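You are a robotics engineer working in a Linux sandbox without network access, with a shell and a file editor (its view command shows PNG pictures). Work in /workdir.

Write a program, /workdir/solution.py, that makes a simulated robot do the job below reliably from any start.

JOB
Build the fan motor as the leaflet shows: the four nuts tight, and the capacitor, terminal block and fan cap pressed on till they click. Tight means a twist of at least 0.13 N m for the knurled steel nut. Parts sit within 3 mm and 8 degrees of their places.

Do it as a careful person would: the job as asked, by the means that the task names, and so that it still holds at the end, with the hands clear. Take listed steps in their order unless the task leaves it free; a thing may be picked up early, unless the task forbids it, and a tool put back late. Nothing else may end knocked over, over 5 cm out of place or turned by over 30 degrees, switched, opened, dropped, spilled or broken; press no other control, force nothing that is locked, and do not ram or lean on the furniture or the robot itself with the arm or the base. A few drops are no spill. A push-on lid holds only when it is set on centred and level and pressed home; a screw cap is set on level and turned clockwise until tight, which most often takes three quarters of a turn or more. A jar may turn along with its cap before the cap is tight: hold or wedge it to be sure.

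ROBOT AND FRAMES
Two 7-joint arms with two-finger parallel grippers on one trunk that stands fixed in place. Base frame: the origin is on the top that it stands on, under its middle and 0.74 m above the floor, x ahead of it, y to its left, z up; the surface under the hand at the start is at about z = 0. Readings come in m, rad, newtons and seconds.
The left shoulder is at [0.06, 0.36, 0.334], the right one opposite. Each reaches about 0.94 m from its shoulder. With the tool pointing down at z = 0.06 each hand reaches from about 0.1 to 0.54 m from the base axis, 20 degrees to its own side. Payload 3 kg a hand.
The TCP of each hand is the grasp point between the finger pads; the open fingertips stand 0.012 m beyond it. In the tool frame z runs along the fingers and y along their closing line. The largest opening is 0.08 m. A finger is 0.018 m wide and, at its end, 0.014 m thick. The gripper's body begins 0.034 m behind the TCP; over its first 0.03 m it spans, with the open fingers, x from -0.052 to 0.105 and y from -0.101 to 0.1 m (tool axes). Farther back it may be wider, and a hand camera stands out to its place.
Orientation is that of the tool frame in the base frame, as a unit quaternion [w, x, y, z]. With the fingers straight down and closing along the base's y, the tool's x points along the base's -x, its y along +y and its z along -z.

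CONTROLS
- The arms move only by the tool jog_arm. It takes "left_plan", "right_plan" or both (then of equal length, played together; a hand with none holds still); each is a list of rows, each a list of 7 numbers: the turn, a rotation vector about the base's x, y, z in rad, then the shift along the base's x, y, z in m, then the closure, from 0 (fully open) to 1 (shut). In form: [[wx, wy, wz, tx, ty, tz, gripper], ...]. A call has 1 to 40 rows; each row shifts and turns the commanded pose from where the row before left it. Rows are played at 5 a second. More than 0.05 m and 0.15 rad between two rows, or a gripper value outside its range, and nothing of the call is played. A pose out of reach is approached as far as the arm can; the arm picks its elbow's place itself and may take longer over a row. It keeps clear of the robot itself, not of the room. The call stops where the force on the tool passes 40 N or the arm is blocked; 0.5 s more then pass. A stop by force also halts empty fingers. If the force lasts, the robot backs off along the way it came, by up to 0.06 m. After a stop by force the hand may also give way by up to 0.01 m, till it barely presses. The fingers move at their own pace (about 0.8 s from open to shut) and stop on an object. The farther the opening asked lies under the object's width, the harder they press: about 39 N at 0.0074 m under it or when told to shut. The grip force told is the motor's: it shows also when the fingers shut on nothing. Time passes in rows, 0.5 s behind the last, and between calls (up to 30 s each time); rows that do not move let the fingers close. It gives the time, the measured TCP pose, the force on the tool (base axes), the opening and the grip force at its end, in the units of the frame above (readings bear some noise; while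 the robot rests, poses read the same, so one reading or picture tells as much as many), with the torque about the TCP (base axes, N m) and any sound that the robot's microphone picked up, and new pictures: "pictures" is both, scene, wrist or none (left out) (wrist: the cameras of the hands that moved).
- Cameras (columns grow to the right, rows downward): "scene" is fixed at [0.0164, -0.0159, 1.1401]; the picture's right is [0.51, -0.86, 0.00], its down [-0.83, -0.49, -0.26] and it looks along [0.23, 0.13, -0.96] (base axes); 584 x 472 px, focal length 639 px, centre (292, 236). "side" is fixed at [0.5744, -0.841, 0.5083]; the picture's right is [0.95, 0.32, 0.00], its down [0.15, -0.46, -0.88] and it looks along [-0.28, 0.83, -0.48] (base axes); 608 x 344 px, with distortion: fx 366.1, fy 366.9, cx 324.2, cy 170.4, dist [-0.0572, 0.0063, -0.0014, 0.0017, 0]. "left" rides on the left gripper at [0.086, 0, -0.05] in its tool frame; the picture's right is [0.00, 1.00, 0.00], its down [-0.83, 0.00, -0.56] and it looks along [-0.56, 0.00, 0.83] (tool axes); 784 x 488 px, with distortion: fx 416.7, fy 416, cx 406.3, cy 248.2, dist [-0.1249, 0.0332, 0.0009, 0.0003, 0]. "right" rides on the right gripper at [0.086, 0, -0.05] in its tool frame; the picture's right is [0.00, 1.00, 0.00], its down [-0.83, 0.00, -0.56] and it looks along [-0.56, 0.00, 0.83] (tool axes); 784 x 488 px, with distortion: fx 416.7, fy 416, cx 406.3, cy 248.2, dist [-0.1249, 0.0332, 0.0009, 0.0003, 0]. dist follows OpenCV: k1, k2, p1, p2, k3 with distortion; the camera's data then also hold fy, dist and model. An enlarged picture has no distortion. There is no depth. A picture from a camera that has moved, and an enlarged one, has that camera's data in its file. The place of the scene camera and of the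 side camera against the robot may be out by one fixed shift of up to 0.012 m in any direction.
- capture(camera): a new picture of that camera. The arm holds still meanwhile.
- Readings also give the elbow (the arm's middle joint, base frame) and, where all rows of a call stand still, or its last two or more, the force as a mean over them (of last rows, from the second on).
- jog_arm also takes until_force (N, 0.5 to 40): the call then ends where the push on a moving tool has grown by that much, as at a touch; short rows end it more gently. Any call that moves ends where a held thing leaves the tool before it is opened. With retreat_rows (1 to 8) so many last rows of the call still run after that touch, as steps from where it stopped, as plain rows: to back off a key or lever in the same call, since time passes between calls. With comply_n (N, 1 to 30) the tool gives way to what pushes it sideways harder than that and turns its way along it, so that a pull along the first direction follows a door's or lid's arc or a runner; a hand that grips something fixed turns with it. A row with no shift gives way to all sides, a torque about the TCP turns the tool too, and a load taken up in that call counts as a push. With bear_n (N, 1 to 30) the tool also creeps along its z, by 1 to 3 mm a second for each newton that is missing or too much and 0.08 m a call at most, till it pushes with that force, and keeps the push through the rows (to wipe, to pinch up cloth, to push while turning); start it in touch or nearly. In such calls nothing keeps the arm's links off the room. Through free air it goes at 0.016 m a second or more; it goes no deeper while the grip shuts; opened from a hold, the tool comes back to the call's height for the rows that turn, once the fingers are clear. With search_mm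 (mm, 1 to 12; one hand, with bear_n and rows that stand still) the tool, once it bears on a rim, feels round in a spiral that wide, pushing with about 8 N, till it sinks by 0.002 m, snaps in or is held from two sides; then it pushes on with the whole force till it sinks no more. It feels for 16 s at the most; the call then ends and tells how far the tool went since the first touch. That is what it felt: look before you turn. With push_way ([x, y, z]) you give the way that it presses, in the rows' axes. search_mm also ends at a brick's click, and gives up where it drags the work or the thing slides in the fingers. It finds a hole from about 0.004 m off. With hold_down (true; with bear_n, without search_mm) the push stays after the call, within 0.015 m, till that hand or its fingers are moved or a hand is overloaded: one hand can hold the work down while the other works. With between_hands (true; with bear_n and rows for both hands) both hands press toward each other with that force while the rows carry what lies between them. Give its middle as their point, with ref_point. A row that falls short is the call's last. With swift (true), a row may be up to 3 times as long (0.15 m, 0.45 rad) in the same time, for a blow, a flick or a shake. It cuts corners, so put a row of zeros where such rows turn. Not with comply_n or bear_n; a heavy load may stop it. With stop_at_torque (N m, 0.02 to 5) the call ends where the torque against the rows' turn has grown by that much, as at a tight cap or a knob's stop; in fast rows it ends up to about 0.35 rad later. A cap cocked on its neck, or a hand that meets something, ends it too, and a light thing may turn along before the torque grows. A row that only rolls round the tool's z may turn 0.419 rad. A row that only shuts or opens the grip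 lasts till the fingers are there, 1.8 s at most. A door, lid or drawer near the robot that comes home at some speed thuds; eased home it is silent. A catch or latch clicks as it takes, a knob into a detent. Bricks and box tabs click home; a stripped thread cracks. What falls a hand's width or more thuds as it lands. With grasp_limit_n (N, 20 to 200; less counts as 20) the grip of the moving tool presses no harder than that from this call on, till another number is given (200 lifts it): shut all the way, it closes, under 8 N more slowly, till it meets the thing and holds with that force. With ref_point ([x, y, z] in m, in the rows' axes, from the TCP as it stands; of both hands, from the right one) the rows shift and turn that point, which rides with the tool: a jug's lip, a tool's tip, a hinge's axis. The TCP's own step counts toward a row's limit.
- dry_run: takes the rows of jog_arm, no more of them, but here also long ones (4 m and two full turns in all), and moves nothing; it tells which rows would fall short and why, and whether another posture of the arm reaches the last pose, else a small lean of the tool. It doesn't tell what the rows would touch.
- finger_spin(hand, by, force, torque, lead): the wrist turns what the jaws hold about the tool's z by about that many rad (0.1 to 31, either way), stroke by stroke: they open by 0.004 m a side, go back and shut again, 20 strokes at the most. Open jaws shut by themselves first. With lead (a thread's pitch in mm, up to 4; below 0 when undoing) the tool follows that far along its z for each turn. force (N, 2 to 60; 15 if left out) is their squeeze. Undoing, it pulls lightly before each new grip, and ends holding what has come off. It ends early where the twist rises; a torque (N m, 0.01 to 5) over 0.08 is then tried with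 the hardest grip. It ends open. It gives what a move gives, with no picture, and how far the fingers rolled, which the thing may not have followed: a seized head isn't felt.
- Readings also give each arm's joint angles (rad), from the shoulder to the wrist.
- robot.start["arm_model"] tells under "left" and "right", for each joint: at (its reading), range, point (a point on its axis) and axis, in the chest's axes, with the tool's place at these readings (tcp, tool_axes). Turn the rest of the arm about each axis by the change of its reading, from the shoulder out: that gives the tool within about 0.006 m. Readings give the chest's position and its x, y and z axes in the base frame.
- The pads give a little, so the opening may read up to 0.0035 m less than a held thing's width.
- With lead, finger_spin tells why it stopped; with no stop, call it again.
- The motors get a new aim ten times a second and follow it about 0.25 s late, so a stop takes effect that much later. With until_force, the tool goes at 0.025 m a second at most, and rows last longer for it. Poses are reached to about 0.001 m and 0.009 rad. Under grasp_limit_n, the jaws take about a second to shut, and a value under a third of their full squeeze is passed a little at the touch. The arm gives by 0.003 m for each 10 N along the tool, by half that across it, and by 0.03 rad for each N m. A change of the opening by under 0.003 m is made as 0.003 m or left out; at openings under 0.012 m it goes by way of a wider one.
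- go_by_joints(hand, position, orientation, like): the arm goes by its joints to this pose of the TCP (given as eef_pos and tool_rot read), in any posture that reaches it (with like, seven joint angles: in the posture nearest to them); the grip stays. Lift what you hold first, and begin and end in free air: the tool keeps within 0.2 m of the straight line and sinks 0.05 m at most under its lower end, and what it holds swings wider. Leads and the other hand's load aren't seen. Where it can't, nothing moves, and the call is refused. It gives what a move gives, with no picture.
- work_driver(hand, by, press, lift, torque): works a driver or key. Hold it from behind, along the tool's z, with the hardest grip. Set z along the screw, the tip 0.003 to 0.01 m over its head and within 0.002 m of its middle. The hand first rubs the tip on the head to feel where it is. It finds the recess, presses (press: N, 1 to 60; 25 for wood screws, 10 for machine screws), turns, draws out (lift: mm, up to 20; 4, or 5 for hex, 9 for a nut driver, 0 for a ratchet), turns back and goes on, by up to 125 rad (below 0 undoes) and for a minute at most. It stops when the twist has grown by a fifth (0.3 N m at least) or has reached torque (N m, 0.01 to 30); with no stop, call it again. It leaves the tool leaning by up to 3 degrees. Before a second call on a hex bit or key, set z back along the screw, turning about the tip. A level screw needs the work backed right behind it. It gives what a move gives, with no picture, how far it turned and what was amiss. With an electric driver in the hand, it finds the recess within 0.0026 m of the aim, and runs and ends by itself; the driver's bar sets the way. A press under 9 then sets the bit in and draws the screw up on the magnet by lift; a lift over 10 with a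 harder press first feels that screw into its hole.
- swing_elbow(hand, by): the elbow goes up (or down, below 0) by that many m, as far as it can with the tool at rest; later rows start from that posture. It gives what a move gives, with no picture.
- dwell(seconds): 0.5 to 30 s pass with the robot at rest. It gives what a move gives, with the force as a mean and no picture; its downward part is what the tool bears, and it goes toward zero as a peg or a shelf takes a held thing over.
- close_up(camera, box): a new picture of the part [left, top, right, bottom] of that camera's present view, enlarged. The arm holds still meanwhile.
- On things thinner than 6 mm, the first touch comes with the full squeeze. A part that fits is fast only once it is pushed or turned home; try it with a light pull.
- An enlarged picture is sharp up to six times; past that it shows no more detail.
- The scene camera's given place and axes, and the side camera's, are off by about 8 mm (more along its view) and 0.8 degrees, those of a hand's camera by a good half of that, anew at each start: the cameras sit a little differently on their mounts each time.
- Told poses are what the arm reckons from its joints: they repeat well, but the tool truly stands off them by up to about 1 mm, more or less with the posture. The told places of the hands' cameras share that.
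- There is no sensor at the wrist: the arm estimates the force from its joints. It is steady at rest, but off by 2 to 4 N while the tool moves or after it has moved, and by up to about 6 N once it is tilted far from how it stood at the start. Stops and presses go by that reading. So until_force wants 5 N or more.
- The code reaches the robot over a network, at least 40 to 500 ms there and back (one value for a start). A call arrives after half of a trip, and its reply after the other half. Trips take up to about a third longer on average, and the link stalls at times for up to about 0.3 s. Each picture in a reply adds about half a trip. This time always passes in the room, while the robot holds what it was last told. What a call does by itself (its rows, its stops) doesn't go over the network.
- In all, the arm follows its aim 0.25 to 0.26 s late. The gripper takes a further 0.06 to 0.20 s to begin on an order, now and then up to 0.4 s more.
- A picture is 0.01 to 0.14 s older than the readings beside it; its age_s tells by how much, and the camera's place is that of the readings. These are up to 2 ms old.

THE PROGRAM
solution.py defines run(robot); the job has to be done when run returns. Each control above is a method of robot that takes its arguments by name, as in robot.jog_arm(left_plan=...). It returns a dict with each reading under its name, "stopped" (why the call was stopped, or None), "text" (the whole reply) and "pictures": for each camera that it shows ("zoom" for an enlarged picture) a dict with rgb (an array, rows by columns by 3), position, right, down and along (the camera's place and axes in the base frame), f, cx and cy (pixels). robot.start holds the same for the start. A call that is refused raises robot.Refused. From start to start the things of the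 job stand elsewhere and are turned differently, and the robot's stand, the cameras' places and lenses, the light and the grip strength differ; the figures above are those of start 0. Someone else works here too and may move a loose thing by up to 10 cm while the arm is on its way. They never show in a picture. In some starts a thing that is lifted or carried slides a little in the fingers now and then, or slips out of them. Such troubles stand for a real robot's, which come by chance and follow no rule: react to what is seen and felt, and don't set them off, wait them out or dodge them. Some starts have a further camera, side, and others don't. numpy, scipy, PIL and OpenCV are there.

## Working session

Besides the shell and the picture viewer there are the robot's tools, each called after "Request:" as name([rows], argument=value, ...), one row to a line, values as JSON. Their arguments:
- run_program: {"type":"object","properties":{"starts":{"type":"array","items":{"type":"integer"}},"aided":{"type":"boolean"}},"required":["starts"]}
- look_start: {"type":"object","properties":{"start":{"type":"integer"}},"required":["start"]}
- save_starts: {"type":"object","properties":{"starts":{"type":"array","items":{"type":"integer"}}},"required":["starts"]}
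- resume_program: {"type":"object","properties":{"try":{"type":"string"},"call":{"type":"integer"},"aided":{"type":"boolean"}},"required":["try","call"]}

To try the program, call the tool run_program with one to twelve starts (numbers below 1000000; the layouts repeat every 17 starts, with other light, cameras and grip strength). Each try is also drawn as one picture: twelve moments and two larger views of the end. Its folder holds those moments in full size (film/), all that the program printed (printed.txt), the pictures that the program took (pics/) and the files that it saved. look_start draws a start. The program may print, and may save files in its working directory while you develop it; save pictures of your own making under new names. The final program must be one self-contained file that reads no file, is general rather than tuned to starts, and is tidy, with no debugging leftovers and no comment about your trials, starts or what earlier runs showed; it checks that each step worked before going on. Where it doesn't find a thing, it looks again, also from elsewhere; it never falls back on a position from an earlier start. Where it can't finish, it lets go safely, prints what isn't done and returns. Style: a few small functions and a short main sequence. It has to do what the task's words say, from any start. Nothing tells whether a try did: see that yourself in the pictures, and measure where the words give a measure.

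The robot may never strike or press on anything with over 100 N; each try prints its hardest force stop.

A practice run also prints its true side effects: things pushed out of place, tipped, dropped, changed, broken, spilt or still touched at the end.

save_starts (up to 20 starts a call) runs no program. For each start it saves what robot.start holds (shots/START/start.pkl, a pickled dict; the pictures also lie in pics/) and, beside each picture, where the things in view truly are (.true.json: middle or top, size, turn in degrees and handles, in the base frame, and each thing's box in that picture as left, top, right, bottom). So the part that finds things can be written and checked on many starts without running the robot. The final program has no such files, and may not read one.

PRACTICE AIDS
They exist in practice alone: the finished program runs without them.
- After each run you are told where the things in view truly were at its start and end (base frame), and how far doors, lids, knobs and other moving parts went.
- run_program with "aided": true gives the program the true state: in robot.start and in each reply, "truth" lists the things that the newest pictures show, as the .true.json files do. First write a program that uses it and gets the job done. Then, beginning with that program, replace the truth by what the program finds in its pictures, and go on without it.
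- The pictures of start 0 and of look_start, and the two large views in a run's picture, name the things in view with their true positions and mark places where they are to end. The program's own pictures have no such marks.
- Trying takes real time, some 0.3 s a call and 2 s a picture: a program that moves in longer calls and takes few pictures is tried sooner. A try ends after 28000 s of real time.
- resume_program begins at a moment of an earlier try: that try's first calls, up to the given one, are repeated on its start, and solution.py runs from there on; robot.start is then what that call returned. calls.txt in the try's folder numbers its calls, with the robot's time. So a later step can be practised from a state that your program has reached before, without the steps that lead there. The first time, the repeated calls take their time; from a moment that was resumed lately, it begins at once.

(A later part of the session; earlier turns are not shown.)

View /workdir/tmp/a.png

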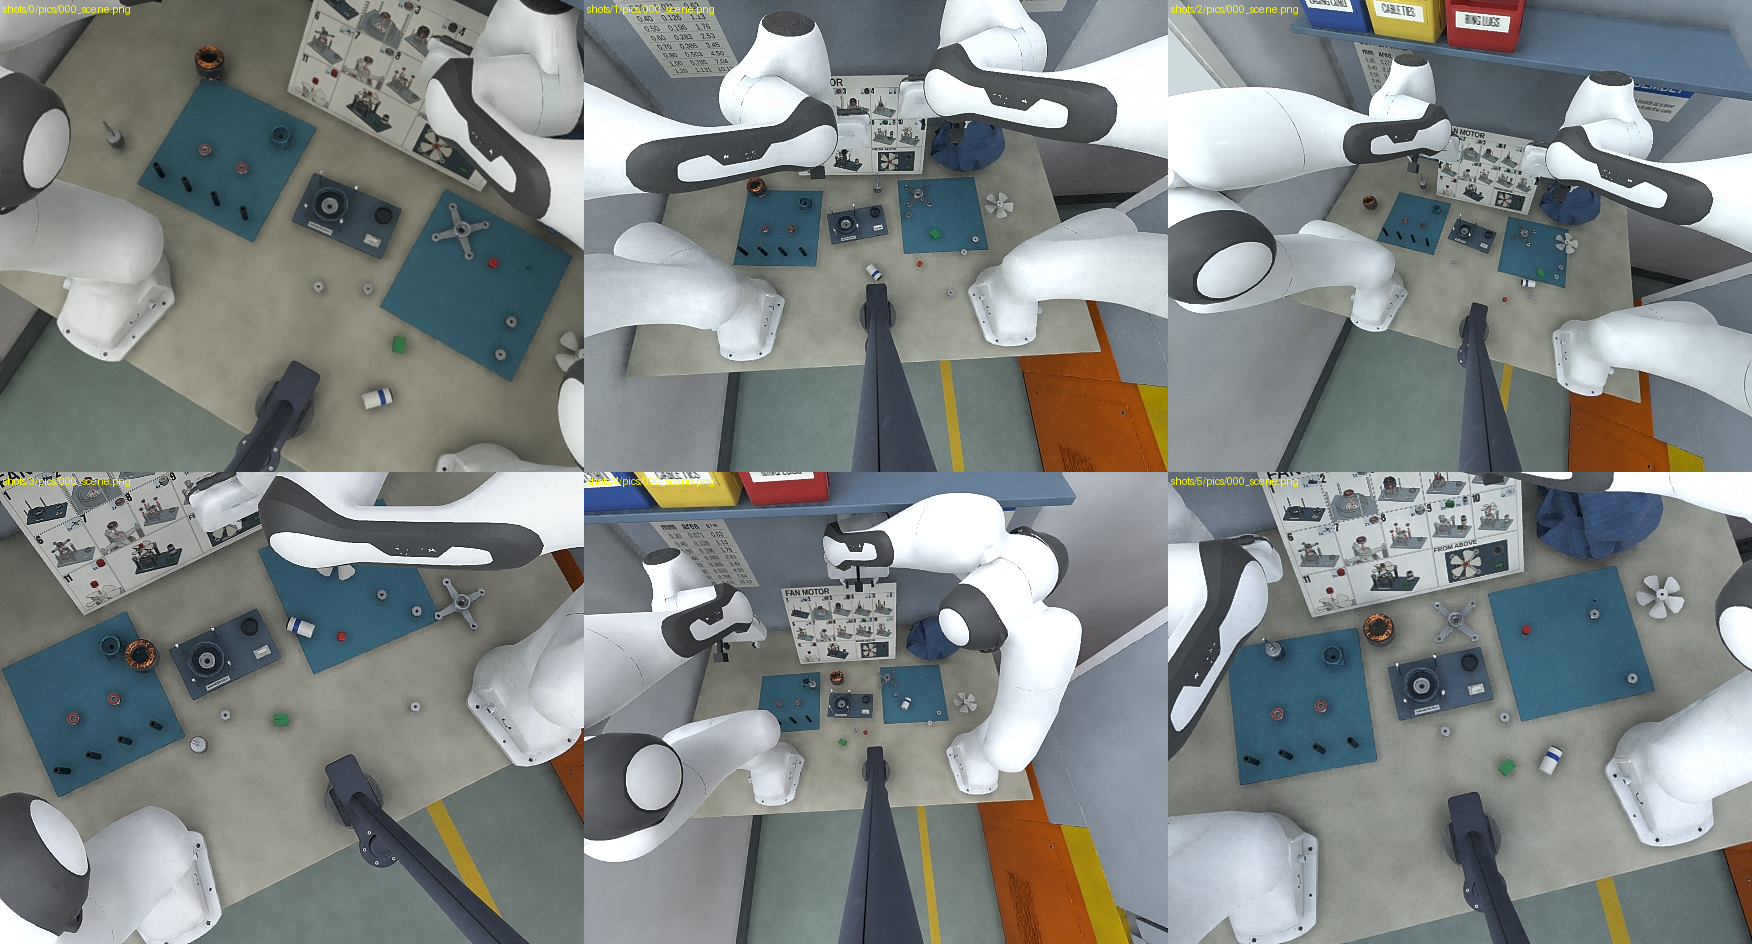

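View /workdir/tmp/b.png

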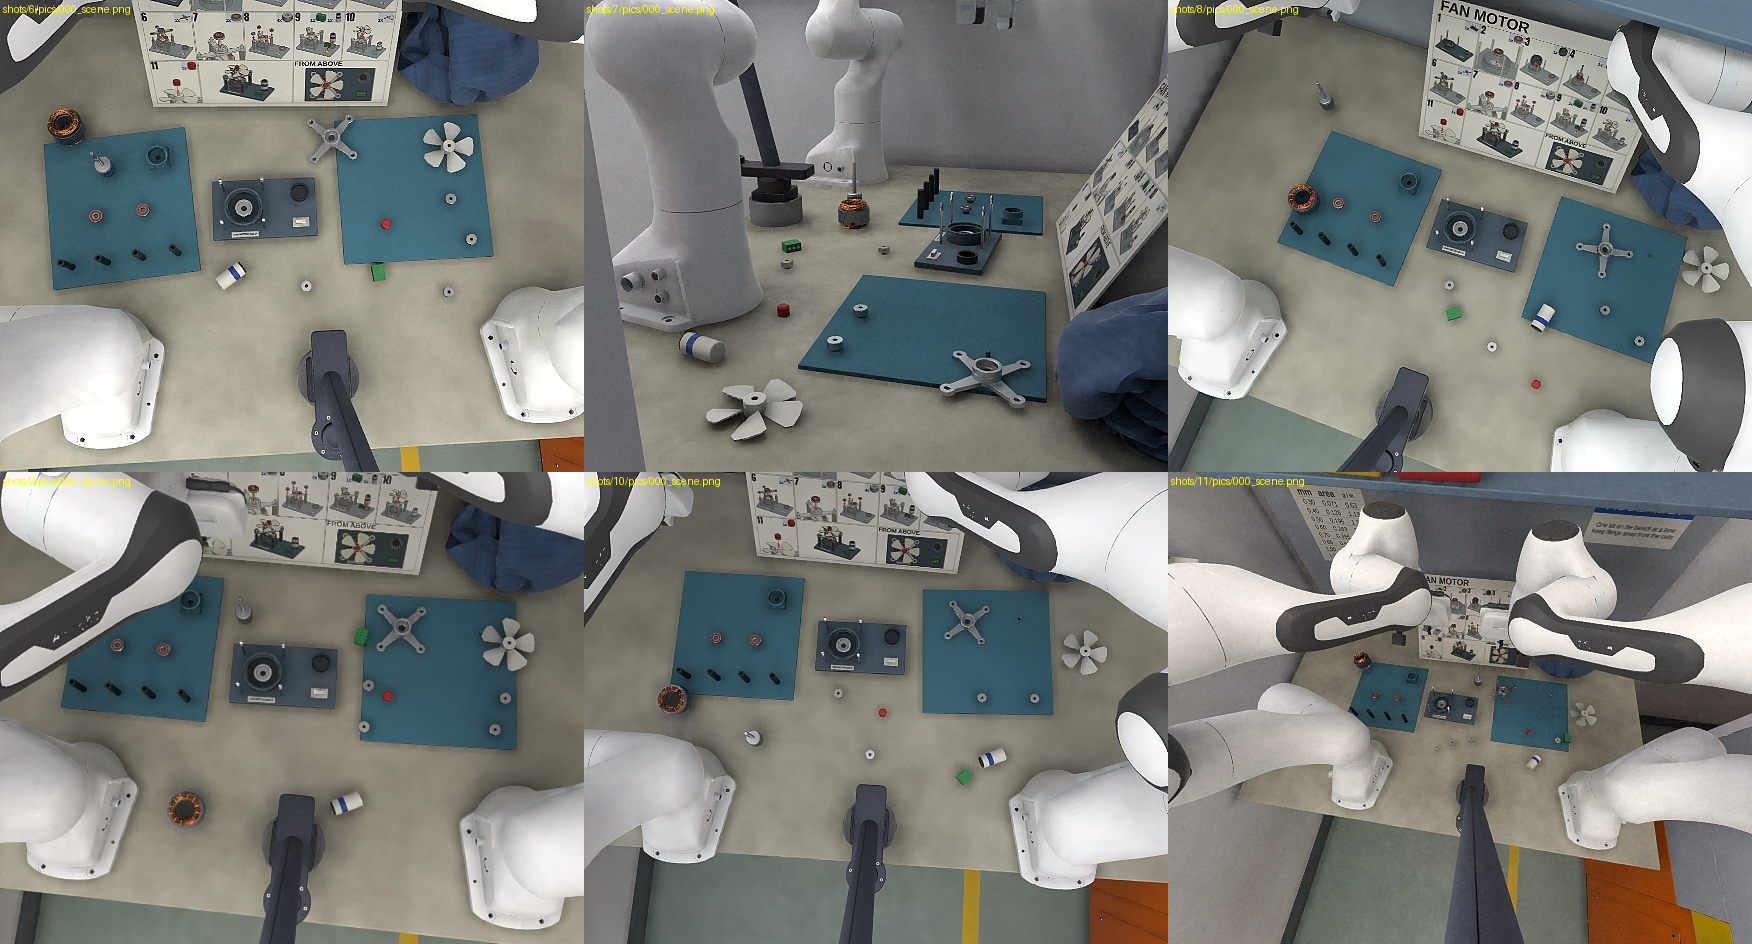

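View /workdir/tmp/c.png

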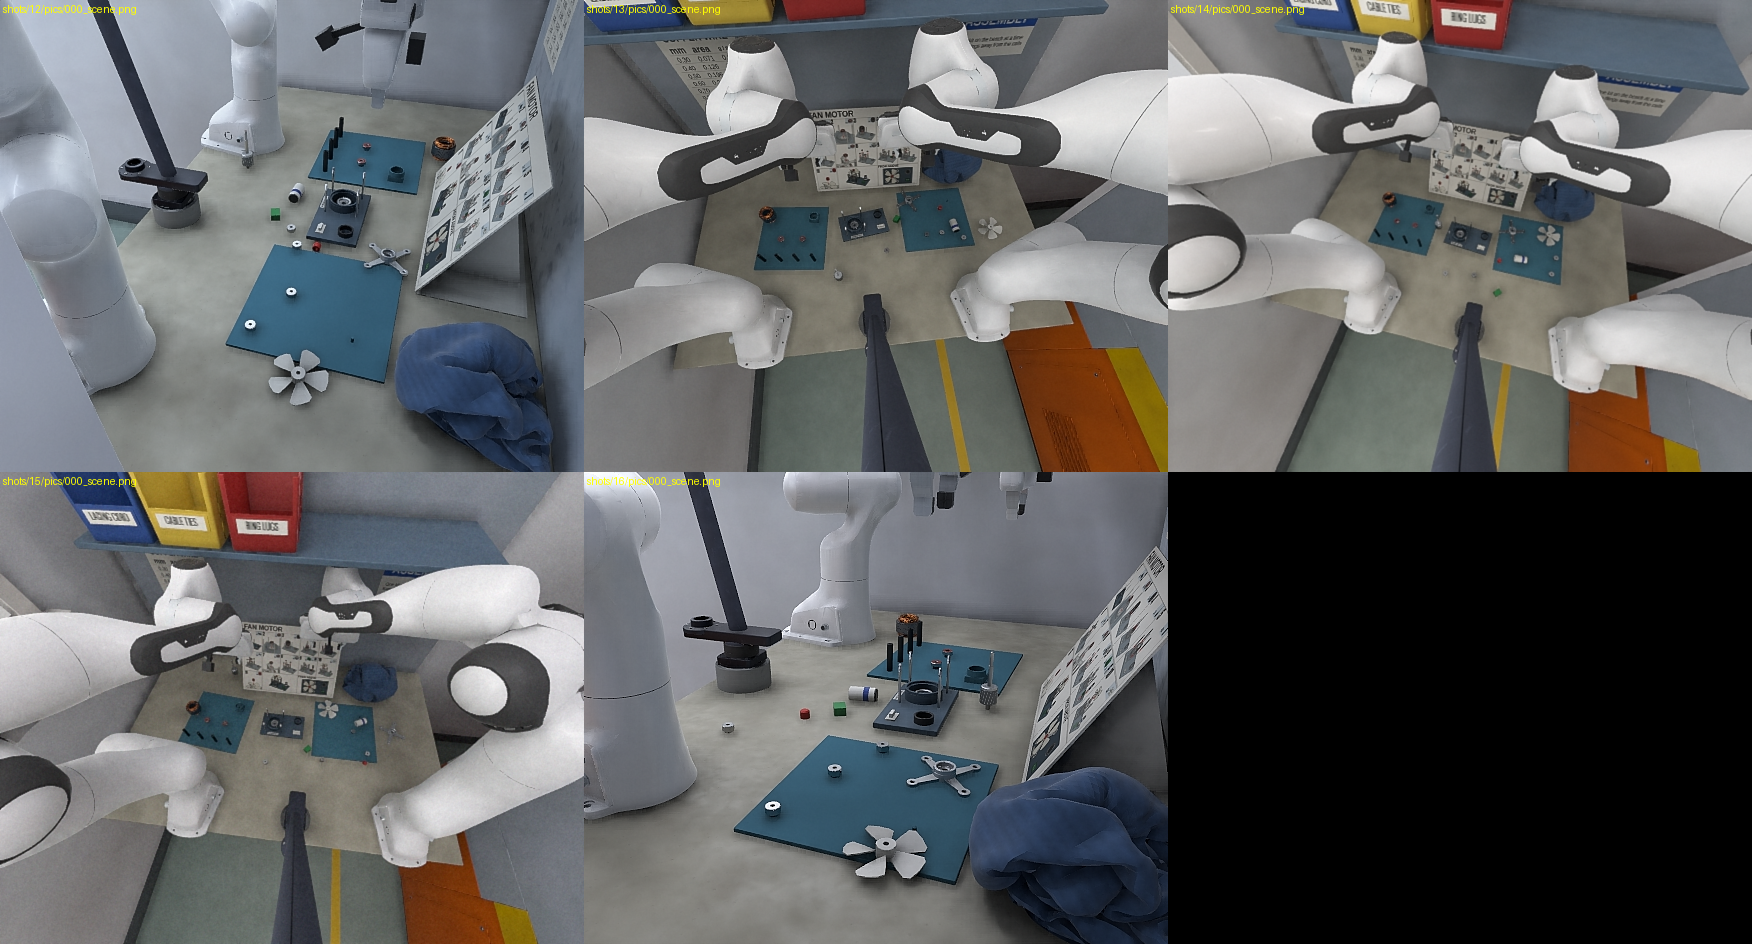

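```bash
cd /workdir; python3 - <<'E'
import json,glob,pickle
for s in (15,16):
    th={}
    for f in glob.glob(f'shots/{s}/pics/*.true.json'):
        for t in json.load(open(f))['things']:
            th[(t['name'],tuple(t['centre']))]=t
    print('---',s,len(th))
    for k in sorted(th):
        t=th[k]; print('  ',{a:b for a,b in t.items() if a not in ('box','size')})
for s in range(17):
    d=pickle.load(open(f'shots/{s}/start.pkl','rb'))
    print(s,d['left_eef_pos'],d['right_eef_pos'],d['left_tool_rot'],d['right_tool_rot'],d['chest position'], list(d['pictures']))
    print('   ',d['left_joint angles'],d['right_joint angles'])
    for c,p in d['pictures'].items(): print('      ',c,p['position'],p['along'],p['f'],p['cx'],p['cy'],p.get('dist'),p.get('model'),p['rgb'].shape)
E
```

```text
--- 15 16
   {'name': 'ball bearing', 'centre': [0.329, 0.334, 0.017], 'yaw': -96.0, 'tilt': 0, 'foot_top_z': [0.013, 0.02]}
   {'name': 'ball bearing', 'centre': [0.337, 0.413, 0.017], 'yaw': -96.0, 'tilt': 0, 'foot_top_z': [0.013, 0.02]}
   {'name': 'blue work t-shirt', 'centre': [0.618, -0.291, 0.046], 'corners': [[0.699, -0.196, 0.005], [0.572, -0.173, 0.009], [0.531, -0.377, 0.068], [0.713, -0.394, 0.015]], 'top_z': 0.141, 'own_corners': [[0.717, -0.334, 0.002], [0.685, -0.316, 0.001], [0.715, -0.252, 0.03], [0.715, -0.266, 0.004]], 'lies_open': 0.12, 'neck': [0.56, -0.269, 0.078]}
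   {'name': 'capacitor', 'centre': [0.403, -0.24, 0.019], 'yaw': -10.0, 'tilt': 90, 'foot_top_z': [0.006, 0.031]}
   {'name': 'distance sleeve', 'centre': [0.256, 0.411, 0.034], 'yaw': -96.0, 'tilt': 0, 'foot_top_z': [0.006, 0.062]}
   {'name': 'distance sleeve', 'centre': [0.262, 0.471, 0.034], 'yaw': -96.0, 'tilt': 0, 'foot_top_z': [0.006, 0.062]}
   {'name': 'end shield', 'centre': [0.376, -0.373, 0.009], 'yaw': 24.0, 'tilt': 0, 'foot_top_z': [0.0, 0.017]}
   {'name': 'fan motor leaflet', 'centre': [0.62, 0.09, 0.133], 'yaw': -90.0, 'tilt': 0, 'foot_top_z': [0.0, 0.265]}
   {'name': 'green terminal block', 'centre': [0.26, -0.023, 0.007], 'yaw': 136.0, 'tilt': 90, 'foot_top_z': [0.0, 0.015]}
   {'name': 'knurled steel nut', 'centre': [0.265, -0.26, 0.013], 'yaw': -90.0, 'tilt': 0, 'foot_top_z': [0.006, 0.019]}
   {'name': 'knurled steel nut', 'centre': [0.357, -0.207, 0.013], 'yaw': -75.0, 'tilt': 0, 'foot_top_z': [0.006, 0.019]}
   {'name': 'motor base', 'centre': [0.354, 0.09, 0.041], 'yaw': -91.0, 'tilt': 0, 'foot_top_z': [0.0, 0.082]}
   {'name': 'red fan cap', 'centre': [0.228, -0.249, 0.01], 'yaw': 147.0, 'tilt': 29, 'foot_top_z': [-0.001, 0.021]}
   {'name': 'rotor', 'centre': [0.61, 0.359, 0.052], 'yaw': -141.0, 'tilt': 0, 'foot_top_z': [0.0, 0.103]}
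   {'name': 'small wound stator', 'centre': [0.382, 0.484, 0.029], 'yaw': -176.0, 'tilt': 0, 'foot_top_z': [0.006, 0.052]}
   {'name': 'white fan', 'centre': [0.458, -0.099, 0.014], 'yaw': -1.0, 'tilt': 0, 'foot_top_z': [0.006, 0.022]}
--- 16 16
   {'name': 'ball bearing', 'centre': [0.322, 0.194, 0.017], 'yaw': -93.0, 'tilt': 0, 'foot_top_z': [0.013, 0.02]}
   {'name': 'ball bearing', 'centre': [0.326, 0.273, 0.017], 'yaw': -93.0, 'tilt': 0, 'foot_top_z': [0.013, 0.02]}
   {'name': 'capacitor', 'centre': [0.239, 0.001, 0.013], 'yaw': 8.0, 'tilt': 90, 'foot_top_z': [0.0, 0.025]}
   {'name': 'distance sleeve', 'centre': [0.239, 0.148, 0.034], 'yaw': -93.0, 'tilt': 0, 'foot_top_z': [0.006, 0.062]}
   {'name': 'distance sleeve', 'centre': [0.243, 0.208, 0.034], 'yaw': -93.0, 'tilt': 0, 'foot_top_z': [0.006, 0.062]}
   {'name': 'distance sleeve', 'centre': [0.246, 0.268, 0.034], 'yaw': -93.0, 'tilt': 0, 'foot_top_z': [0.006, 0.062]}
   {'name': 'distance sleeve', 'centre': [0.249, 0.328, 0.034], 'yaw': -93.0, 'tilt': 0, 'foot_top_z': [0.006, 0.062]}
   {'name': 'end shield', 'centre': [0.438, -0.223, 0.015], 'yaw': -91.0, 'tilt': 0, 'foot_top_z': [0.006, 0.023]}
   {'name': 'knurled steel nut', 'centre': [0.086, -0.19, 0.007], 'yaw': -29.0, 'tilt': 0, 'foot_top_z': [0.0, 0.013]}
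   {'name': 'knurled steel nut', 'centre': [0.267, -0.378, 0.013], 'yaw': -91.0, 'tilt': 0, 'foot_top_z': [0.006, 0.019]}
   {'name': 'knurled steel nut', 'centre': [0.3, -0.27, 0.013], 'yaw': 5.0, 'tilt': 0, 'foot_top_z': [0.006, 0.019]}
   {'name': 'knurled steel nut', 'centre': [0.337, -0.182, 0.013], 'yaw': -171.0, 'tilt': 0, 'foot_top_z': [0.006, 0.019]}
   {'name': 'motor base', 'centre': [0.344, -0.014, 0.041], 'yaw': -89.0, 'tilt': 0, 'foot_top_z': [0.0, 0.082]}
   {'name': 'rotor', 'centre': [0.452, 0.037, 0.052], 'yaw': -148.0, 'tilt': 0, 'foot_top_z': [0.0, 0.103]}
   {'name': 'small wound stator', 'centre': [0.196, 0.421, 0.023], 'yaw': -126.0, 'tilt': 0, 'foot_top_z': [0.0, 0.046]}
   {'name': 'white fan', 'centre': [0.419, -0.407, 0.014], 'yaw': -24.0, 'tilt': 0, 'foot_top_z': [0.006, 0.022]}
0 [0.5, 0.4488, 0.2884] [0.5257, -0.0344, 0.2606] [0.0, 0.0, 1.0, 0.0] [0.0, 0.0, 1.0, 0.0] [-0.0003, 0.0, 0.3341] ['scene', 'right', 'left', 'side']
    [-0.216, -0.243, 0.017, 2.457, 0.005, 0.927, -0.202] [0.518, 0.14, 0.094, 2.086, -0.017, 0.918, 0.621]
       scene [ 0.0164 -0.0159  1.1401] [ 0.2285  0.1339 -0.9643] 638.7 292.0 236.0 None None (472, 584, 3)
       right [ 0.4395 -0.0343  0.3109] [ 0.5622  0.0018 -0.827 ] 416.7 406.3 248.2 [-0.1249  0.0332  0.0009  0.0003  0.    ] radial (488, 784, 3)
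       left [0.4134 0.4492 0.3383] [ 0.5624  0.0021 -0.8269] 416.7 406.3 248.2 [-0.1249  0.0332  0.0009  0.0003  0.    ] radial (488, 784, 3)
       side [ 0.5744 -0.841   0.5083] [-0.2806  0.8302 -0.4817] 366.1 324.2 170.4 [-0.0572  0.0063 -0.0014  0.0017  0.    ] radial (344, 608, 3)
1 [0.3203, 0.1012, 0.322] [0.3761, -0.1666, 0.3415] [0.0, 0.0, 1.0, 0.001] [0.001, 0.0, 1.0, -0.002] [0.0001, -0.0001, 0.334] ['scene', 'right', 'left', 'side']
    [0.644, -0.557, 0.131, 2.637, 0.077, 1.059, 0.717] [0.396, -0.565, 0.141, 2.592, 0.079, 1.114, 0.48]
       scene [-0.0936 -0.0037  0.8678] [ 0.3848 -0.0213 -0.9227] 296.1 292.0 236.0 None None (472, 584, 3)
       right [ 0.2901 -0.1667  0.3917] [ 5.640e-01 -3.000e-04 -8.257e-01] 416.7 406.3 248.2 [-0.1249  0.0332  0.0009  0.0003  0.    ] radial (488, 784, 3)
       left [0.2342 0.1016 0.3715] [ 0.5624  0.0031 -0.8268] 416.7 406.3 248.2 [-0.1249  0.0332  0.0009  0.0003  0.    ] radial (488, 784, 3)
       side [ 0.5175 -0.8903  0.3817] [-0.2612  0.9007 -0.3472] 409.3 324.2 170.4 [-0.0572  0.0063 -0.0014  0.0017  0.    ] radial (344, 608, 3)
2 [0.4071, 0.2637, 0.3335] [0.3944, -0.1157, 0.36] [0.0, 0.0, 1.0, 0.0] [-0.002, 0.001, 1.0, 0.0] [0.0, 0.0001, 0.334] ['scene', 'right', 'left', 'side']
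    [0.18, -0.592, 0.084, 2.634, 0.052, 1.098, 0.225] [0.438, -0.435, 0.175, 2.436, 0.082, 1.138, 0.564]
       scene [-0.0889  0.018   0.8732] [ 0.4399  0.111  -0.8912] 233.7 292.0 236.0 None None (472, 584, 3)
       right [ 0.3081 -0.1156  0.4105] [ 0.5608 -0.0027 -0.828 ] 416.7 406.3 248.2 [-0.1249  0.0332  0.0009  0.0003  0.    ] radial (488, 784, 3)
       left [0.3214 0.2632 0.3833] [ 0.5626 -0.0015 -0.8268] 416.7 406.3 248.2 [-0.1249  0.0332  0.0009  0.0003  0.    ] radial (488, 784, 3)
       side [ 0.5482 -0.747   0.5405] [-0.3137  0.7844 -0.535 ] 378.2 324.2 170.4 [-0.0572  0.0063 -0.0014  0.0017  0.    ] radial (344, 608, 3)
3 [0.519, 0.4262, 0.2618] [0.4073, -0.0496, 0.3568] [0.0, 0.0, 1.0, 0.0] [0.0, 0.0, 1.0, 0.0] [-0.0, -0.0001, 0.334] ['scene', 'right', 'left', 'side']
    [-0.176, -0.157, 0.033, 2.445, 0.007, 0.853, -0.148] [0.536, -0.269, 0.18, 2.295, 0.052, 1.112, 0.686]
       scene [0.0579 0.086  1.1386] [ 0.1147 -0.0567 -0.9918] 623.9 292.0 236.0 None None (472, 584, 3)
       right [ 0.3224 -0.0495  0.4053] [ 5.615e-01  4.000e-04 -8.275e-01] 416.7 406.3 248.2 [-0.1249  0.0332  0.0009  0.0003  0.    ] radial (488, 784, 3)
       left [0.4331 0.427  0.3111] [ 0.5619  0.     -0.8272] 416.7 406.3 248.2 [-0.1249  0.0332  0.0009  0.0003  0.    ] radial (488, 784, 3)
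       side [ 0.474  -1.616   0.5927] [-0.0688  0.9587 -0.276 ] 469.5 324.2 170.4 [-0.0572  0.0063 -0.0014  0.0017  0.    ] radial (344, 608, 3)
4 [0.3745, 0.4016, 0.286] [0.6123, 0.0242, 0.2871] [0.0, 0.0, 1.0, 0.0] [0.0, 0.0, 1.0, -0.001] [0.0002, 0.0001, 0.334] ['scene', 'right', 'left', 'side']
    [-0.197, -0.696, 0.068, 2.833, 0.051, 1.005, -0.173] [0.859, 0.435, -0.298, 1.607, 0.138, 1.122, 0.525]
       scene [-0.0943 -0.0034  0.8674] [ 0.3795 -0.0196 -0.925 ] 230.1 292.0 236.0 None None (472, 584, 3)
       right [0.5263 0.0241 0.3373] [ 5.631e-01 -2.000e-04 -8.264e-01] 416.7 406.3 248.2 [-0.1249  0.0332  0.0009  0.0003  0.    ] radial (488, 784, 3)
       left [0.2885 0.4021 0.3354] [ 5.639e-01  6.000e-04 -8.258e-01] 416.7 406.3 248.2 [-0.1249  0.0332  0.0009  0.0003  0.    ] radial (488, 784, 3)
       side [0.1684 0.0921 1.0793] [ 0.0369 -0.0024 -0.9993] 434.2 324.2 170.4 [-0.0572  0.0063 -0.0014  0.0017  0.    ] radial (344, 608, 3)
5 [0.4032, 0.2705, 0.3143] [0.557, -0.1306, 0.3017] [-0.002, 0.0, 1.0, 0.001] [0.0, 0.0, 1.0, 0.0] [0.0001, -0.0, 0.334] ['scene', 'right', 'left', 'side']
    [0.136, -0.59, 0.115, 2.683, 0.073, 1.051, 0.195] [0.351, 0.03, 0.082, 2.114, -0.003, 0.998, 0.435]
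       scene [0.0161 0.0358 1.0761] [ 0.1964 -0.0469 -0.9794] 592.3 292.0 236.0 None None (472, 584, 3)
       right [ 0.4708 -0.1307  0.3519] [ 0.563   0.     -0.8264] 416.7 406.3 248.2 [-0.1249  0.0332  0.0009  0.0003  0.    ] radial (488, 784, 3)
       left [0.3168 0.2703 0.3643] [ 0.5602  0.0012 -0.8283] 416.7 406.3 248.2 [-0.1249  0.0332  0.0009  0.0003  0.    ] radial (488, 784, 3)
       side [ 0.3597 -1.3184  0.4622] [-0.0291  0.9593 -0.2808] 469.5 324.2 170.4 [-0.0572  0.0063 -0.0014  0.0017  0.    ] radial (344, 608, 3)
6 [0.5148, 0.344, 0.2986] [0.5505, -0.1087, 0.2962] [0.0, 0.001, 1.0, 0.0] [0.0, 0.0, 1.0, 0.0] [0.0001, 0.0, 0.3339] ['scene', 'right', 'left', 'side']
    [0.033, -0.236, 0.002, 2.424, 0.0, 0.953, 0.033] [0.389, 0.047, 0.084, 2.108, -0.005, 0.988, 0.478]
       scene [0.0576 0.0702 1.0384] [ 0.1868 -0.0111 -0.9823] 596.2 292.0 236.0 None None (472, 584, 3)
       right [ 0.4641 -0.1089  0.3466] [ 5.624e-01 -4.000e-04 -8.268e-01] 416.7 406.3 248.2 [-0.1249  0.0332  0.0009  0.0003  0.    ] radial (488, 784, 3)
       left [0.4284 0.3437 0.3481] [ 5.619e-01 -3.000e-04 -8.272e-01] 416.7 406.3 248.2 [-0.1249  0.0332  0.0009  0.0003  0.    ] radial (488, 784, 3)
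       side [ 0.5677 -0.7105  0.3643] [-0.419   0.8519 -0.314 ] 406.8 324.2 170.4 [-0.0572  0.0063 -0.0014  0.0017  0.    ] radial (344, 608, 3)
7 [0.4075, 0.0507, 0.3569] [0.3945, -0.3326, 0.3642] [0.0, 0.0, 1.0, 0.0] [0.0, 0.0, 1.0, 0.0] [-0.0001, 0.0001, 0.3339] ['scene', 'right', 'left', 'side']
    [0.559, -0.269, 0.157, 2.297, 0.047, 1.112, 0.689] [0.009, -0.703, 0.063, 2.63, 0.044, 1.213, 0.042]
       scene [ 0.4798 -1.0315  0.3607] [-0.2461  0.9092 -0.3357] 603.8 292.0 236.0 None None (472, 584, 3)
       right [ 0.3085 -0.3324  0.4144] [ 5.633e-01 -4.000e-04 -8.263e-01] 416.7 406.3 248.2 [-0.1249  0.0332  0.0009  0.0003  0.    ] radial (488, 784, 3)
       left [0.3213 0.0513 0.4062] [ 5.628e-01 -2.000e-04 -8.266e-01] 416.7 406.3 248.2 [-0.1249  0.0332  0.0009  0.0003  0.    ] radial (488, 784, 3)
       side [ 0.0681 -0.0763  1.0745] [ 0.1344 -0.0052 -0.9909] 374.8 324.2 170.4 [-0.0572  0.0063 -0.0014  0.0017  0.    ] radial (344, 608, 3)
8 [0.5601, 0.3587, 0.302] [0.5941, -0.2325, 0.3093] [0.0, 0.0, 1.0, 0.0] [0.0, 0.0, 1.0, 0.0] [-0.0, 0.0001, 0.3341] ['scene', 'right', 'left', 'side']
    [-0.005, -0.106, 0.007, 2.276, 0.0, 0.972, 0.002] [0.15, 0.026, 0.086, 2.096, -0.003, 1.018, 0.236]
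       scene [ 0.0647 -0.1002  1.1214] [ 0.2511  0.0897 -0.9638] 584.2 292.0 236.0 None None (472, 584, 3)
       right [ 0.508  -0.2327  0.3594] [ 5.617e-01  3.000e-04 -8.274e-01] 416.7 406.3 248.2 [-0.1249  0.0332  0.0009  0.0003  0.    ] radial (488, 784, 3)
       left [0.4736 0.3591 0.3517] [ 5.613e-01  4.000e-04 -8.276e-01] 416.7 406.3 248.2 [-0.1249  0.0332  0.0009  0.0003  0.    ] radial (488, 784, 3)
       side [ 0.4112 -0.9613  0.4963] [-0.0555  0.8876 -0.4573] 389.7 324.2 170.4 [-0.0572  0.0063 -0.0014  0.0017  0.    ] radial (344, 608, 3)
9 [0.3654, 0.1878, 0.3285] [0.5464, -0.1219, 0.2856] [0.0, 0.0, 1.0, -0.001] [0.0, 0.0, 1.0, 0.0] [-0.0, -0.0001, 0.334] ['scene', 'right', 'left', 'side']
    [0.37, -0.625, 0.133, 2.669, 0.089, 1.094, 0.438] [0.377, 0.031, 0.079, 2.155, -0.003, 0.955, 0.457]
       scene [ 0.0262 -0.0189  1.0592] [ 0.192   0.0212 -0.9812] 625.0 292.0 236.0 None None (472, 584, 3)
       right [ 0.4602 -0.1219  0.3358] [ 0.5605 -0.0019 -0.8282] 416.7 406.3 248.2 [-0.1249  0.0332  0.0009  0.0003  0.    ] radial (488, 784, 3)
       left [0.2791 0.1882 0.3777] [ 0.5604 -0.0018 -0.8282] 416.7 406.3 248.2 [-0.1249  0.0332  0.0009  0.0003  0.    ] radial (488, 784, 3)
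       side [ 0.3781 -0.8231  0.5167] [-0.072   0.8709 -0.4861] 391.1 324.2 170.4 [-0.0572  0.0063 -0.0014  0.0017  0.    ] radial (344, 608, 3)
10 [0.4239, 0.3648, 0.3627] [0.5423, -0.1014, 0.2955] [0.0, 0.0, 1.0, 0.0] [0.0, 0.0, 1.0, 0.0] [0.0, 0.0001, 0.3341] ['scene', 'right', 'left', 'side']
    [0.003, -0.599, -0.014, 2.564, -0.009, 1.176, -0.005] [0.41, 0.037, 0.082, 2.122, -0.003, 0.983, 0.496]
       scene [ 0.0347 -0.0184  1.1232] [ 0.1834  0.0115 -0.983 ] 560.5 292.0 236.0 None None (472, 584, 3)
       right [ 0.456  -0.1012  0.3457] [ 0.5609  0.0012 -0.8279] 416.7 406.3 248.2 [-0.1249  0.0332  0.0009  0.0003  0.    ] radial (488, 784, 3)
       left [0.3377 0.3653 0.4124] [ 0.5603  0.001  -0.8283] 416.7 406.3 248.2 [-0.1249  0.0332  0.0009  0.0003  0.    ] radial (488, 784, 3)
       side [ 0.5523 -0.8845  0.3972] [-0.272   0.8933 -0.3579] 396.8 324.2 170.4 [-0.0572  0.0063 -0.0014  0.0017  0.    ] radial (344, 608, 3)
11 [0.3526, 0.2101, 0.3282] [0.3302, -0.0643, 0.3333] [0.0, 0.0, 1.0, 0.0] [0.001, 0.001, 1.0, 0.0] [-0.0, -0.0001, 0.3338] ['scene', 'right', 'left', 'side']
    [0.356, -0.705, 0.108, 2.724, 0.079, 1.121, 0.405] [0.654, -0.457, 0.166, 2.527, 0.082, 1.065, 0.764]
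       scene [-0.0923  0.0099  0.8693] [ 0.4008  0.0588 -0.9143] 265.7 292.0 236.0 None None (472, 584, 3)
       right [ 0.2441 -0.0641  0.3832] [ 5.641e-01 -5.000e-04 -8.258e-01] 416.7 406.3 248.2 [-0.1249  0.0332  0.0009  0.0003  0.    ] radial (488, 784, 3)
       left [0.2664 0.211  0.3777] [ 5.624e-01  4.000e-04 -8.269e-01] 416.7 406.3 248.2 [-0.1249  0.0332  0.0009  0.0003  0.    ] radial (488, 784, 3)
       side [ 0.3842 -1.2155  0.4977] [-0.0586  0.9486 -0.3109] 469.5 324.2 170.4 [-0.0572  0.0063 -0.0014  0.0017  0.    ] radial (344, 608, 3)
12 [0.3996, 0.4749, 0.3675] [0.4103, -0.0026, 0.3409] [-0.001, 0.001, 1.0, 0.0] [0.0, -0.001, 1.0, 0.0] [0.0001, 0.0, 0.3341] ['scene', 'right', 'left', 'side']
    [-0.269, -0.621, -0.049, 2.567, -0.031, 1.196, -0.3] [0.698, -0.147, 0.094, 2.215, 0.016, 1.073, 0.782]
       scene [ 0.4767 -0.7469  0.6609] [-0.2094  0.7434 -0.6352] 492.1 292.0 236.0 None None (472, 584, 3)
       right [ 0.3242 -0.0027  0.3908] [ 5.621e-01  5.000e-04 -8.271e-01] 416.7 406.3 248.2 [-0.1249  0.0332  0.0009  0.0003  0.    ] radial (488, 784, 3)
       left [0.3132 0.4745 0.4173] [ 0.5614 -0.0013 -0.8276] 416.7 406.3 248.2 [-0.1249  0.0332  0.0009  0.0003  0.    ] radial (488, 784, 3)
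       side [-0.3369 -0.4344  0.8214] [ 0.5307  0.6198 -0.5781] 469.5 324.2 170.4 [-0.0572  0.0063 -0.0014  0.0017  0.    ] radial (344, 608, 3)
13 [0.3805, 0.1537, 0.3515] [0.3811, -0.153, 0.361] [0.0, 0.0, 1.0, 0.0] [0.0, 0.0, 1.0, 0.0] [-0.0, 0.0001, 0.334] ['scene', 'right', 'left', 'side']
    [0.342, -0.543, 0.208, 2.543, 0.119, 1.134, 0.469] [0.403, -0.543, 0.152, 2.522, 0.084, 1.157, 0.499]
       scene [-0.0903 -0.0075  0.8706] [ 0.42   -0.0454 -0.9064] 252.4 292.0 236.0 None None (472, 584, 3)
       right [ 0.2948 -0.1528  0.4112] [ 0.5629 -0.002  -0.8265] 416.7 406.3 248.2 [-0.1249  0.0332  0.0009  0.0003  0.    ] radial (488, 784, 3)
       left [0.2951 0.1535 0.4012] [ 0.5622 -0.002  -0.827 ] 416.7 406.3 248.2 [-0.1249  0.0332  0.0009  0.0003  0.    ] radial (488, 784, 3)
       side [ 0.4855 -0.9252  0.48  ] [-0.2041  0.8586 -0.4702] 394.3 324.2 170.4 [-0.0572  0.0063 -0.0014  0.0017  0.    ] radial (344, 608, 3)
14 [0.4131, 0.2542, 0.3674] [0.4025, -0.0807, 0.3554] [0.0, 0.0, 1.0, 0.0] [0.0, 0.0, 1.0, 0.0] [0.0001, 0.0, 0.3339] ['scene', 'right', 'left', 'side']
    [0.309, -0.586, -0.016, 2.545, -0.009, 1.183, 0.3] [0.473, -0.344, 0.195, 2.368, 0.073, 1.112, 0.625]
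       scene [-0.0891  0.0182  0.873 ] [ 0.4383  0.1123 -0.8918] 238.3 292.0 236.0 None None (472, 584, 3)
       right [ 0.3163 -0.0806  0.4055] [ 5.613e-01 -4.000e-04 -8.277e-01] 416.7 406.3 248.2 [-0.1249  0.0332  0.0009  0.0003  0.    ] radial (488, 784, 3)
       left [0.3268 0.2545 0.4174] [ 5.620e-01  4.000e-04 -8.271e-01] 416.7 406.3 248.2 [-0.1249  0.0332  0.0009  0.0003  0.    ] radial (488, 784, 3)
       side [ 0.4487 -1.0869  0.526 ] [-0.1155  0.9339 -0.3384] 469.5 324.2 170.4 [-0.0572  0.0063 -0.0014  0.0017  0.    ] radial (344, 608, 3)
15 [0.3989, 0.2757, 0.3405] [0.558, -0.0513, 0.2861] [0.001, 0.001, 1.0, 0.001] [0.0, 0.002, 1.0, -0.001] [0.0001, -0.0002, 0.334] ['scene', 'right', 'left', 'side']
    [0.082, -0.644, 0.147, 2.649, 0.096, 1.131, 0.157] [0.485, 0.159, 0.073, 1.988, -0.016, 0.995, 0.569]
       scene [-0.0812  0.0091  0.8784] [ 0.5114  0.0591 -0.8573] 224.8 292.0 236.0 None None (472, 584, 3)
       right [ 0.4717 -0.0509  0.3363] [ 0.5614 -0.0022 -0.8275] 416.7 406.3 248.2 [-0.1249  0.0332  0.0009  0.0003  0.    ] radial (488, 784, 3)
       left [0.3155 0.2759 0.386 ] [ 0.5628  0.     -0.8266] 416.7 406.3 248.2 [-0.1249  0.0332  0.0009  0.0003  0.    ] radial (488, 784, 3)
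       side [0.1811 0.2965 1.4549] [ 0.0995 -0.1336 -0.986 ] 469.5 324.2 170.4 [-0.0572  0.0063 -0.0014  0.0017  0.    ] radial (344, 608, 3)
16 [0.4525, 0.1748, 0.3134] [0.4168, -0.2488, 0.3552] [-0.001, 0.0, 1.0, 0.001] [0.001, 0.0, 1.0, 0.001] [-0.0, -0.0002, 0.3337] ['scene', 'right', 'left', 'side']
    [0.988, -0.368, -0.52, 2.459, -0.213, 1.018, 0.611] [0.435, -0.565, -0.12, 2.557, -0.07, 1.145, 0.363]
       scene [ 0.5824 -0.897   0.4147] [-0.3028  0.8675 -0.3947] 585.4 292.0 236.0 None None (472, 584, 3)
       right [ 0.3307 -0.2485  0.4052] [ 5.646e-01  3.000e-04 -8.253e-01] 416.7 406.3 248.2 [-0.1249  0.0332  0.0009  0.0003  0.    ] radial (488, 784, 3)
       left [0.3657 0.1746 0.3631] [ 0.5621 -0.     -0.8271] 416.7 406.3 248.2 [-0.1249  0.0332  0.0009  0.0003  0.    ] radial (488, 784, 3)
       side [-0.1087  0.1598  1.138 ] [ 0.3608 -0.1395 -0.9221] 469.5 324.2 170.4 [-0.0572  0.0063 -0.0014  0.0017  0.    ] radial (344, 608, 3)
```

Request:
look_start(start=6)

```text
time_s: 0.0
left_eef_pos: [0.5148, 0.344, 0.2986]
left_tool_rot: [0.0, 0.001, 1.0, 0.0]
left_wrist_force: [0.0, 0.0, 0.0]
left_moment: [0.0, 0.0, 0.0]
left_finger_gap: 0.0802
left_grasp_force: 0.1
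left_joint angles: [0.033, -0.236, 0.002, 2.424, 0.0, 0.953, 0.033]
left_elbow: [0.0661, 0.3601, 0.661]
right_eef_pos: [0.5505, -0.1087, 0.2962]
right_tool_rot: [0.0, 0.0, 1.0, 0.0]
right_wrist_force: [0.0, 0.0, 0.0]
right_moment: [0.0, 0.0, 0.0]
right_finger_gap: 0.0802
right_grasp_force: 0.1
right_joint angles: [0.389, 0.047, 0.084, 2.108, -0.005, 0.988, 0.478]
right_elbow: [0.1469, -0.3171, 0.646]
chest position: [0.0001, 0.0, 0.3339]
chest axes: [[1.0, 0.0, 0.0], [0.0, 1.0, 0.0], [0.0, 0.0, 1.0]]
pictures: runs/002_start6/pics/000_scene.png, runs/002_start6/pics/000_right.png, runs/002_start6/pics/000_left.png, runs/002_start6/pics/000_side.png
```

```bash
cd /workdir; cat > solution.py <<'E'
import numpy as np, pickle
from scipy.spatial.transform import Rotation as Rot
def rot(q): return Rot.from_quat([q[1],q[2],q[3],q[0]])
DOWN=rot([0,0,1,0])
def run(robot):
    st={'r':robot.start}
    def pose(h):
        r=st['r']; return np.array(r[h+'_eef_pos']), rot(r[h+'_tool_rot'])
    def move(h,p,R,g=0):
        p0,R0=pose(h); d=np.array(p)-p0; w=(R*R0.inv()).as_rotvec()
        n=int(max(1,np.ceil(np.linalg.norm(d)/0.045),np.ceil(np.linalg.norm(w)/0.14)))
        st['r']=robot.jog_arm(**{h+'_plan':[list(w/n)+list(d/n)+[g]]*n})
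        print(st['r']['text'])
    move('left',[0.40,0.45,0.35],DOWN)
    R=Rot.from_rotvec([0,-0.15,0])*DOWN
    move('right',[0.46,0.08,0.30],R)
    robot.capture(camera='right')
    for box in ([100,0,420,200],[380,0,700,200],[100,150,420,350],[380,150,700,350]):
        r=robot.close_up(camera='right',box=box)
    print(r['text']); print({k:(v.shape if k=='rgb' else v) for k,v in r['pictures']['zoom'].items()})
    R=Rot.from_rotvec([0,-0.6,0])*DOWN
    move('right',[0.50,0.08,0.33],R)
    robot.capture(camera='right')
    for box in ([100,0,420,200],[380,0,700,200],[100,150,420,350],[380,150,700,350]):
        r=robot.close_up(camera='right',box=box)
    print(r.get('truth'))
E
```

```text
(no output)
```

Request:
run_program(starts=[6], aided=true)

```text
start 6: the program ran to its end; ended at 8 s after 13 calls; force stops 0; side effects: none; picture: runs/003_start6/film.png
truly, at the start (base frame, m): motor base middle [0.29, 0.09, 0.041], turned -90.0 degrees; ball bearing middle [0.288, 0.377, 0.017], turned -85.0 degrees; ball bearing middle [0.295, 0.298, 0.017], turned -85.0 degrees; small wound stator middle [0.447, 0.426, 0.027], turned 92.0 degrees; rotor middle [0.37, 0.358, 0.058], turned -162.0 degrees; distance sleeve middle [0.204, 0.421, 0.034], turned -85.0 degrees; distance sleeve middle [0.21, 0.361, 0.034], turned -85.0 degrees; distance sleeve middle [0.215, 0.301, 0.034], turned -85.0 degrees; distance sleeve middle [0.22, 0.241, 0.034], turned -85.0 degrees; end shield middle [0.411, -0.035, 0.014], turned 91.0 degrees; white fan middle [0.385, -0.241, 0.014], turned -90.0 degrees; knurled steel nut middle [0.129, -0.216, 0.007], turned -135.0 degrees; knurled steel nut middle [0.29, -0.234, 0.013], turned -161.0 degrees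; knurled steel nut middle [0.152, 0.025, 0.007], turned 16.0 degrees; knurled steel nut middle [0.217, -0.262, 0.013], turned -90.0 degrees; capacitor middle [0.176, 0.151, 0.013], turned -56.0 degrees
truly, at the end (base frame, m): motor base middle [0.29, 0.09, 0.041], turned -90.0 degrees; ball bearing middle [0.288, 0.377, 0.017], turned -85.0 degrees; ball bearing middle [0.295, 0.298, 0.017], turned -85.0 degrees; small wound stator middle [0.447, 0.426, 0.027], turned 92.0 degrees; rotor middle [0.37, 0.358, 0.058], turned -162.0 degrees; distance sleeve middle [0.204, 0.421, 0.034], turned -85.0 degrees; distance sleeve middle [0.21, 0.361, 0.034], turned -85.0 degrees; distance sleeve middle [0.215, 0.301, 0.034], turned -85.0 degrees; distance sleeve middle [0.22, 0.241, 0.034], turned -85.0 degrees; end shield middle [0.411, -0.035, 0.014], turned 91.0 degrees; white fan middle [0.385, -0.241, 0.014], turned -90.0 degrees; knurled steel nut middle [0.129, -0.216, 0.007], turned -135.0 degrees; knurled steel nut middle [0.29, -0.234, 0.013], turned -161.0 degrees; knurled steel nut middle [0.152, 0.025, 0.007], turned 16.0 degrees; knurled steel nut middle [0.217, -0.262, 0.013], turned -90.0 degrees; capacitor middle [0.176, 0.151, 0.013], turned -56.0 degrees
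allow a turn about the tool's z of: [0.698, -5.061]
chest position: [0.0001, 0.0, 0.3339]
chest axes: [[1.0, 0.0, 0.0], [0.0, 1.0, 0.0], [0.0, 0.0, 1.0]]
stops so far: 1
[{'name': 'motor base', 'centre': [0.29, 0.09, 0.041], 'size': [0.18, 0.104, 0.082], 'yaw': -90.0, 'tilt': 0, 'foot_top_z': [0.0, 0.082]}, {'name': 'ball bearing', 'centre': [0.288, 0.377, 0.017], 'size': [0.022, 0.022, 0.007], 'yaw': -85.0, 'tilt': 0, 'foot_top_z': [0.013, 0.02]}, {'name': 'ball bearing', 'centre': [0.295, 0.298, 0.017], 'size': [0.022, 0.022, 0.007], 'yaw': -85.0, 'tilt': 0, 'foot_top_z': [0.013, 0.02]}, {'name': 'small wound stator', 'centre': [0.447, 0.426, 0.027], 'size': [0.058, 0.058, 0.046], 'yaw': 92.0, 'tilt': 9, 'foot_top_z': [-0.001, 0.054]}, {'name': 'rotor', 'centre': [0.37, 0.358, 0.058], 'size': [0.029, 0.029, 0.103], 'yaw': -162.0, 'tilt': 0, 'foot_top_z': [0.006, 0.109]}, {'name': 'distance sleeve', 'centre': [0.204, 0.421, 0.034], 'size': [0.012, 0.012, 0.056], 'yaw': -85.0, 'tilt': 0, 'foot_top_z': [0.006, 0.062]}, {'name': 'distance sleeve', 'centre': [0.21, 0.361, 0.034], 'size': [0.012, 0.012, 0.056], 'yaw': -85.0, 'tilt': 0, 'foot_top_z': [0.006, 0.062]}, {'name': 'distance sleeve', 'centre': [0.215, 0.301, 0.034], 'size': [0.012, 0.012, 0.056], 'yaw': -85.0, 'tilt': 0, 'foot_top_z': [0.006, 0.062]}, {'name': 'distance sleeve', 'centre': [0.22, 0.241, 0.034], 'size': [0.012, 0.012, 0.056], 'yaw': -85.0, 'tilt': 0, 'foot_top_z': [0.006, 0.062]}, {'name': 'end shield', 'centre': [0.411, -0.035, 0.014], 'size': [0.084, 0.084, 0.017], 'yaw': 91.0, 'tilt': 7, 'foot_top_z': [0.0, 0.027]}, {'name': 'white fan', 'centre': [0.385, -0.241, 0.014], 'size': [0.089, 0.092, 0.016], 'yaw': -90.0, 'tilt': 0, 'foot_top_z': [0.006, 0.022]}, {'name': 'knurled steel nut', 'centre': [0.129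, -0.216, 0.007], 'size': [0.018, 0.018, 0.013], 'yaw': -135.0, 'tilt': 0, 'foot_top_z': [0.0, 0.013]}, {'name': 'knurled steel nut', 'centre': [0.29, -0.234, 0.013], 'size': [0.018, 0.018, 0.013], 'yaw': -161.0, 'tilt': 0, 'foot_top_z': [0.006, 0.019]}, {'name': 'knurled steel nut', 'centre': [0.152, 0.025, 0.007], 'size': [0.018, 0.018, 0.013], 'yaw': 16.0, 'tilt': 0, 'foot_top_z': [0.0, 0.013]}, {'name': 'knurled steel nut', 'centre': [0.217, -0.262, 0.013], 'size': [0.018, 0.018, 0.013], 'yaw': -90.0, 'tilt': 0, 'foot_top_z': [0.006, 0.019]}, {'name': 'capacitor', 'centre': [0.176, 0.151, 0.013], 'size': [0.025, 0.025, 0.049], 'yaw': -56.0, 'tilt': 90, 'foot_top_z': [0.0, 0.025]}]
```

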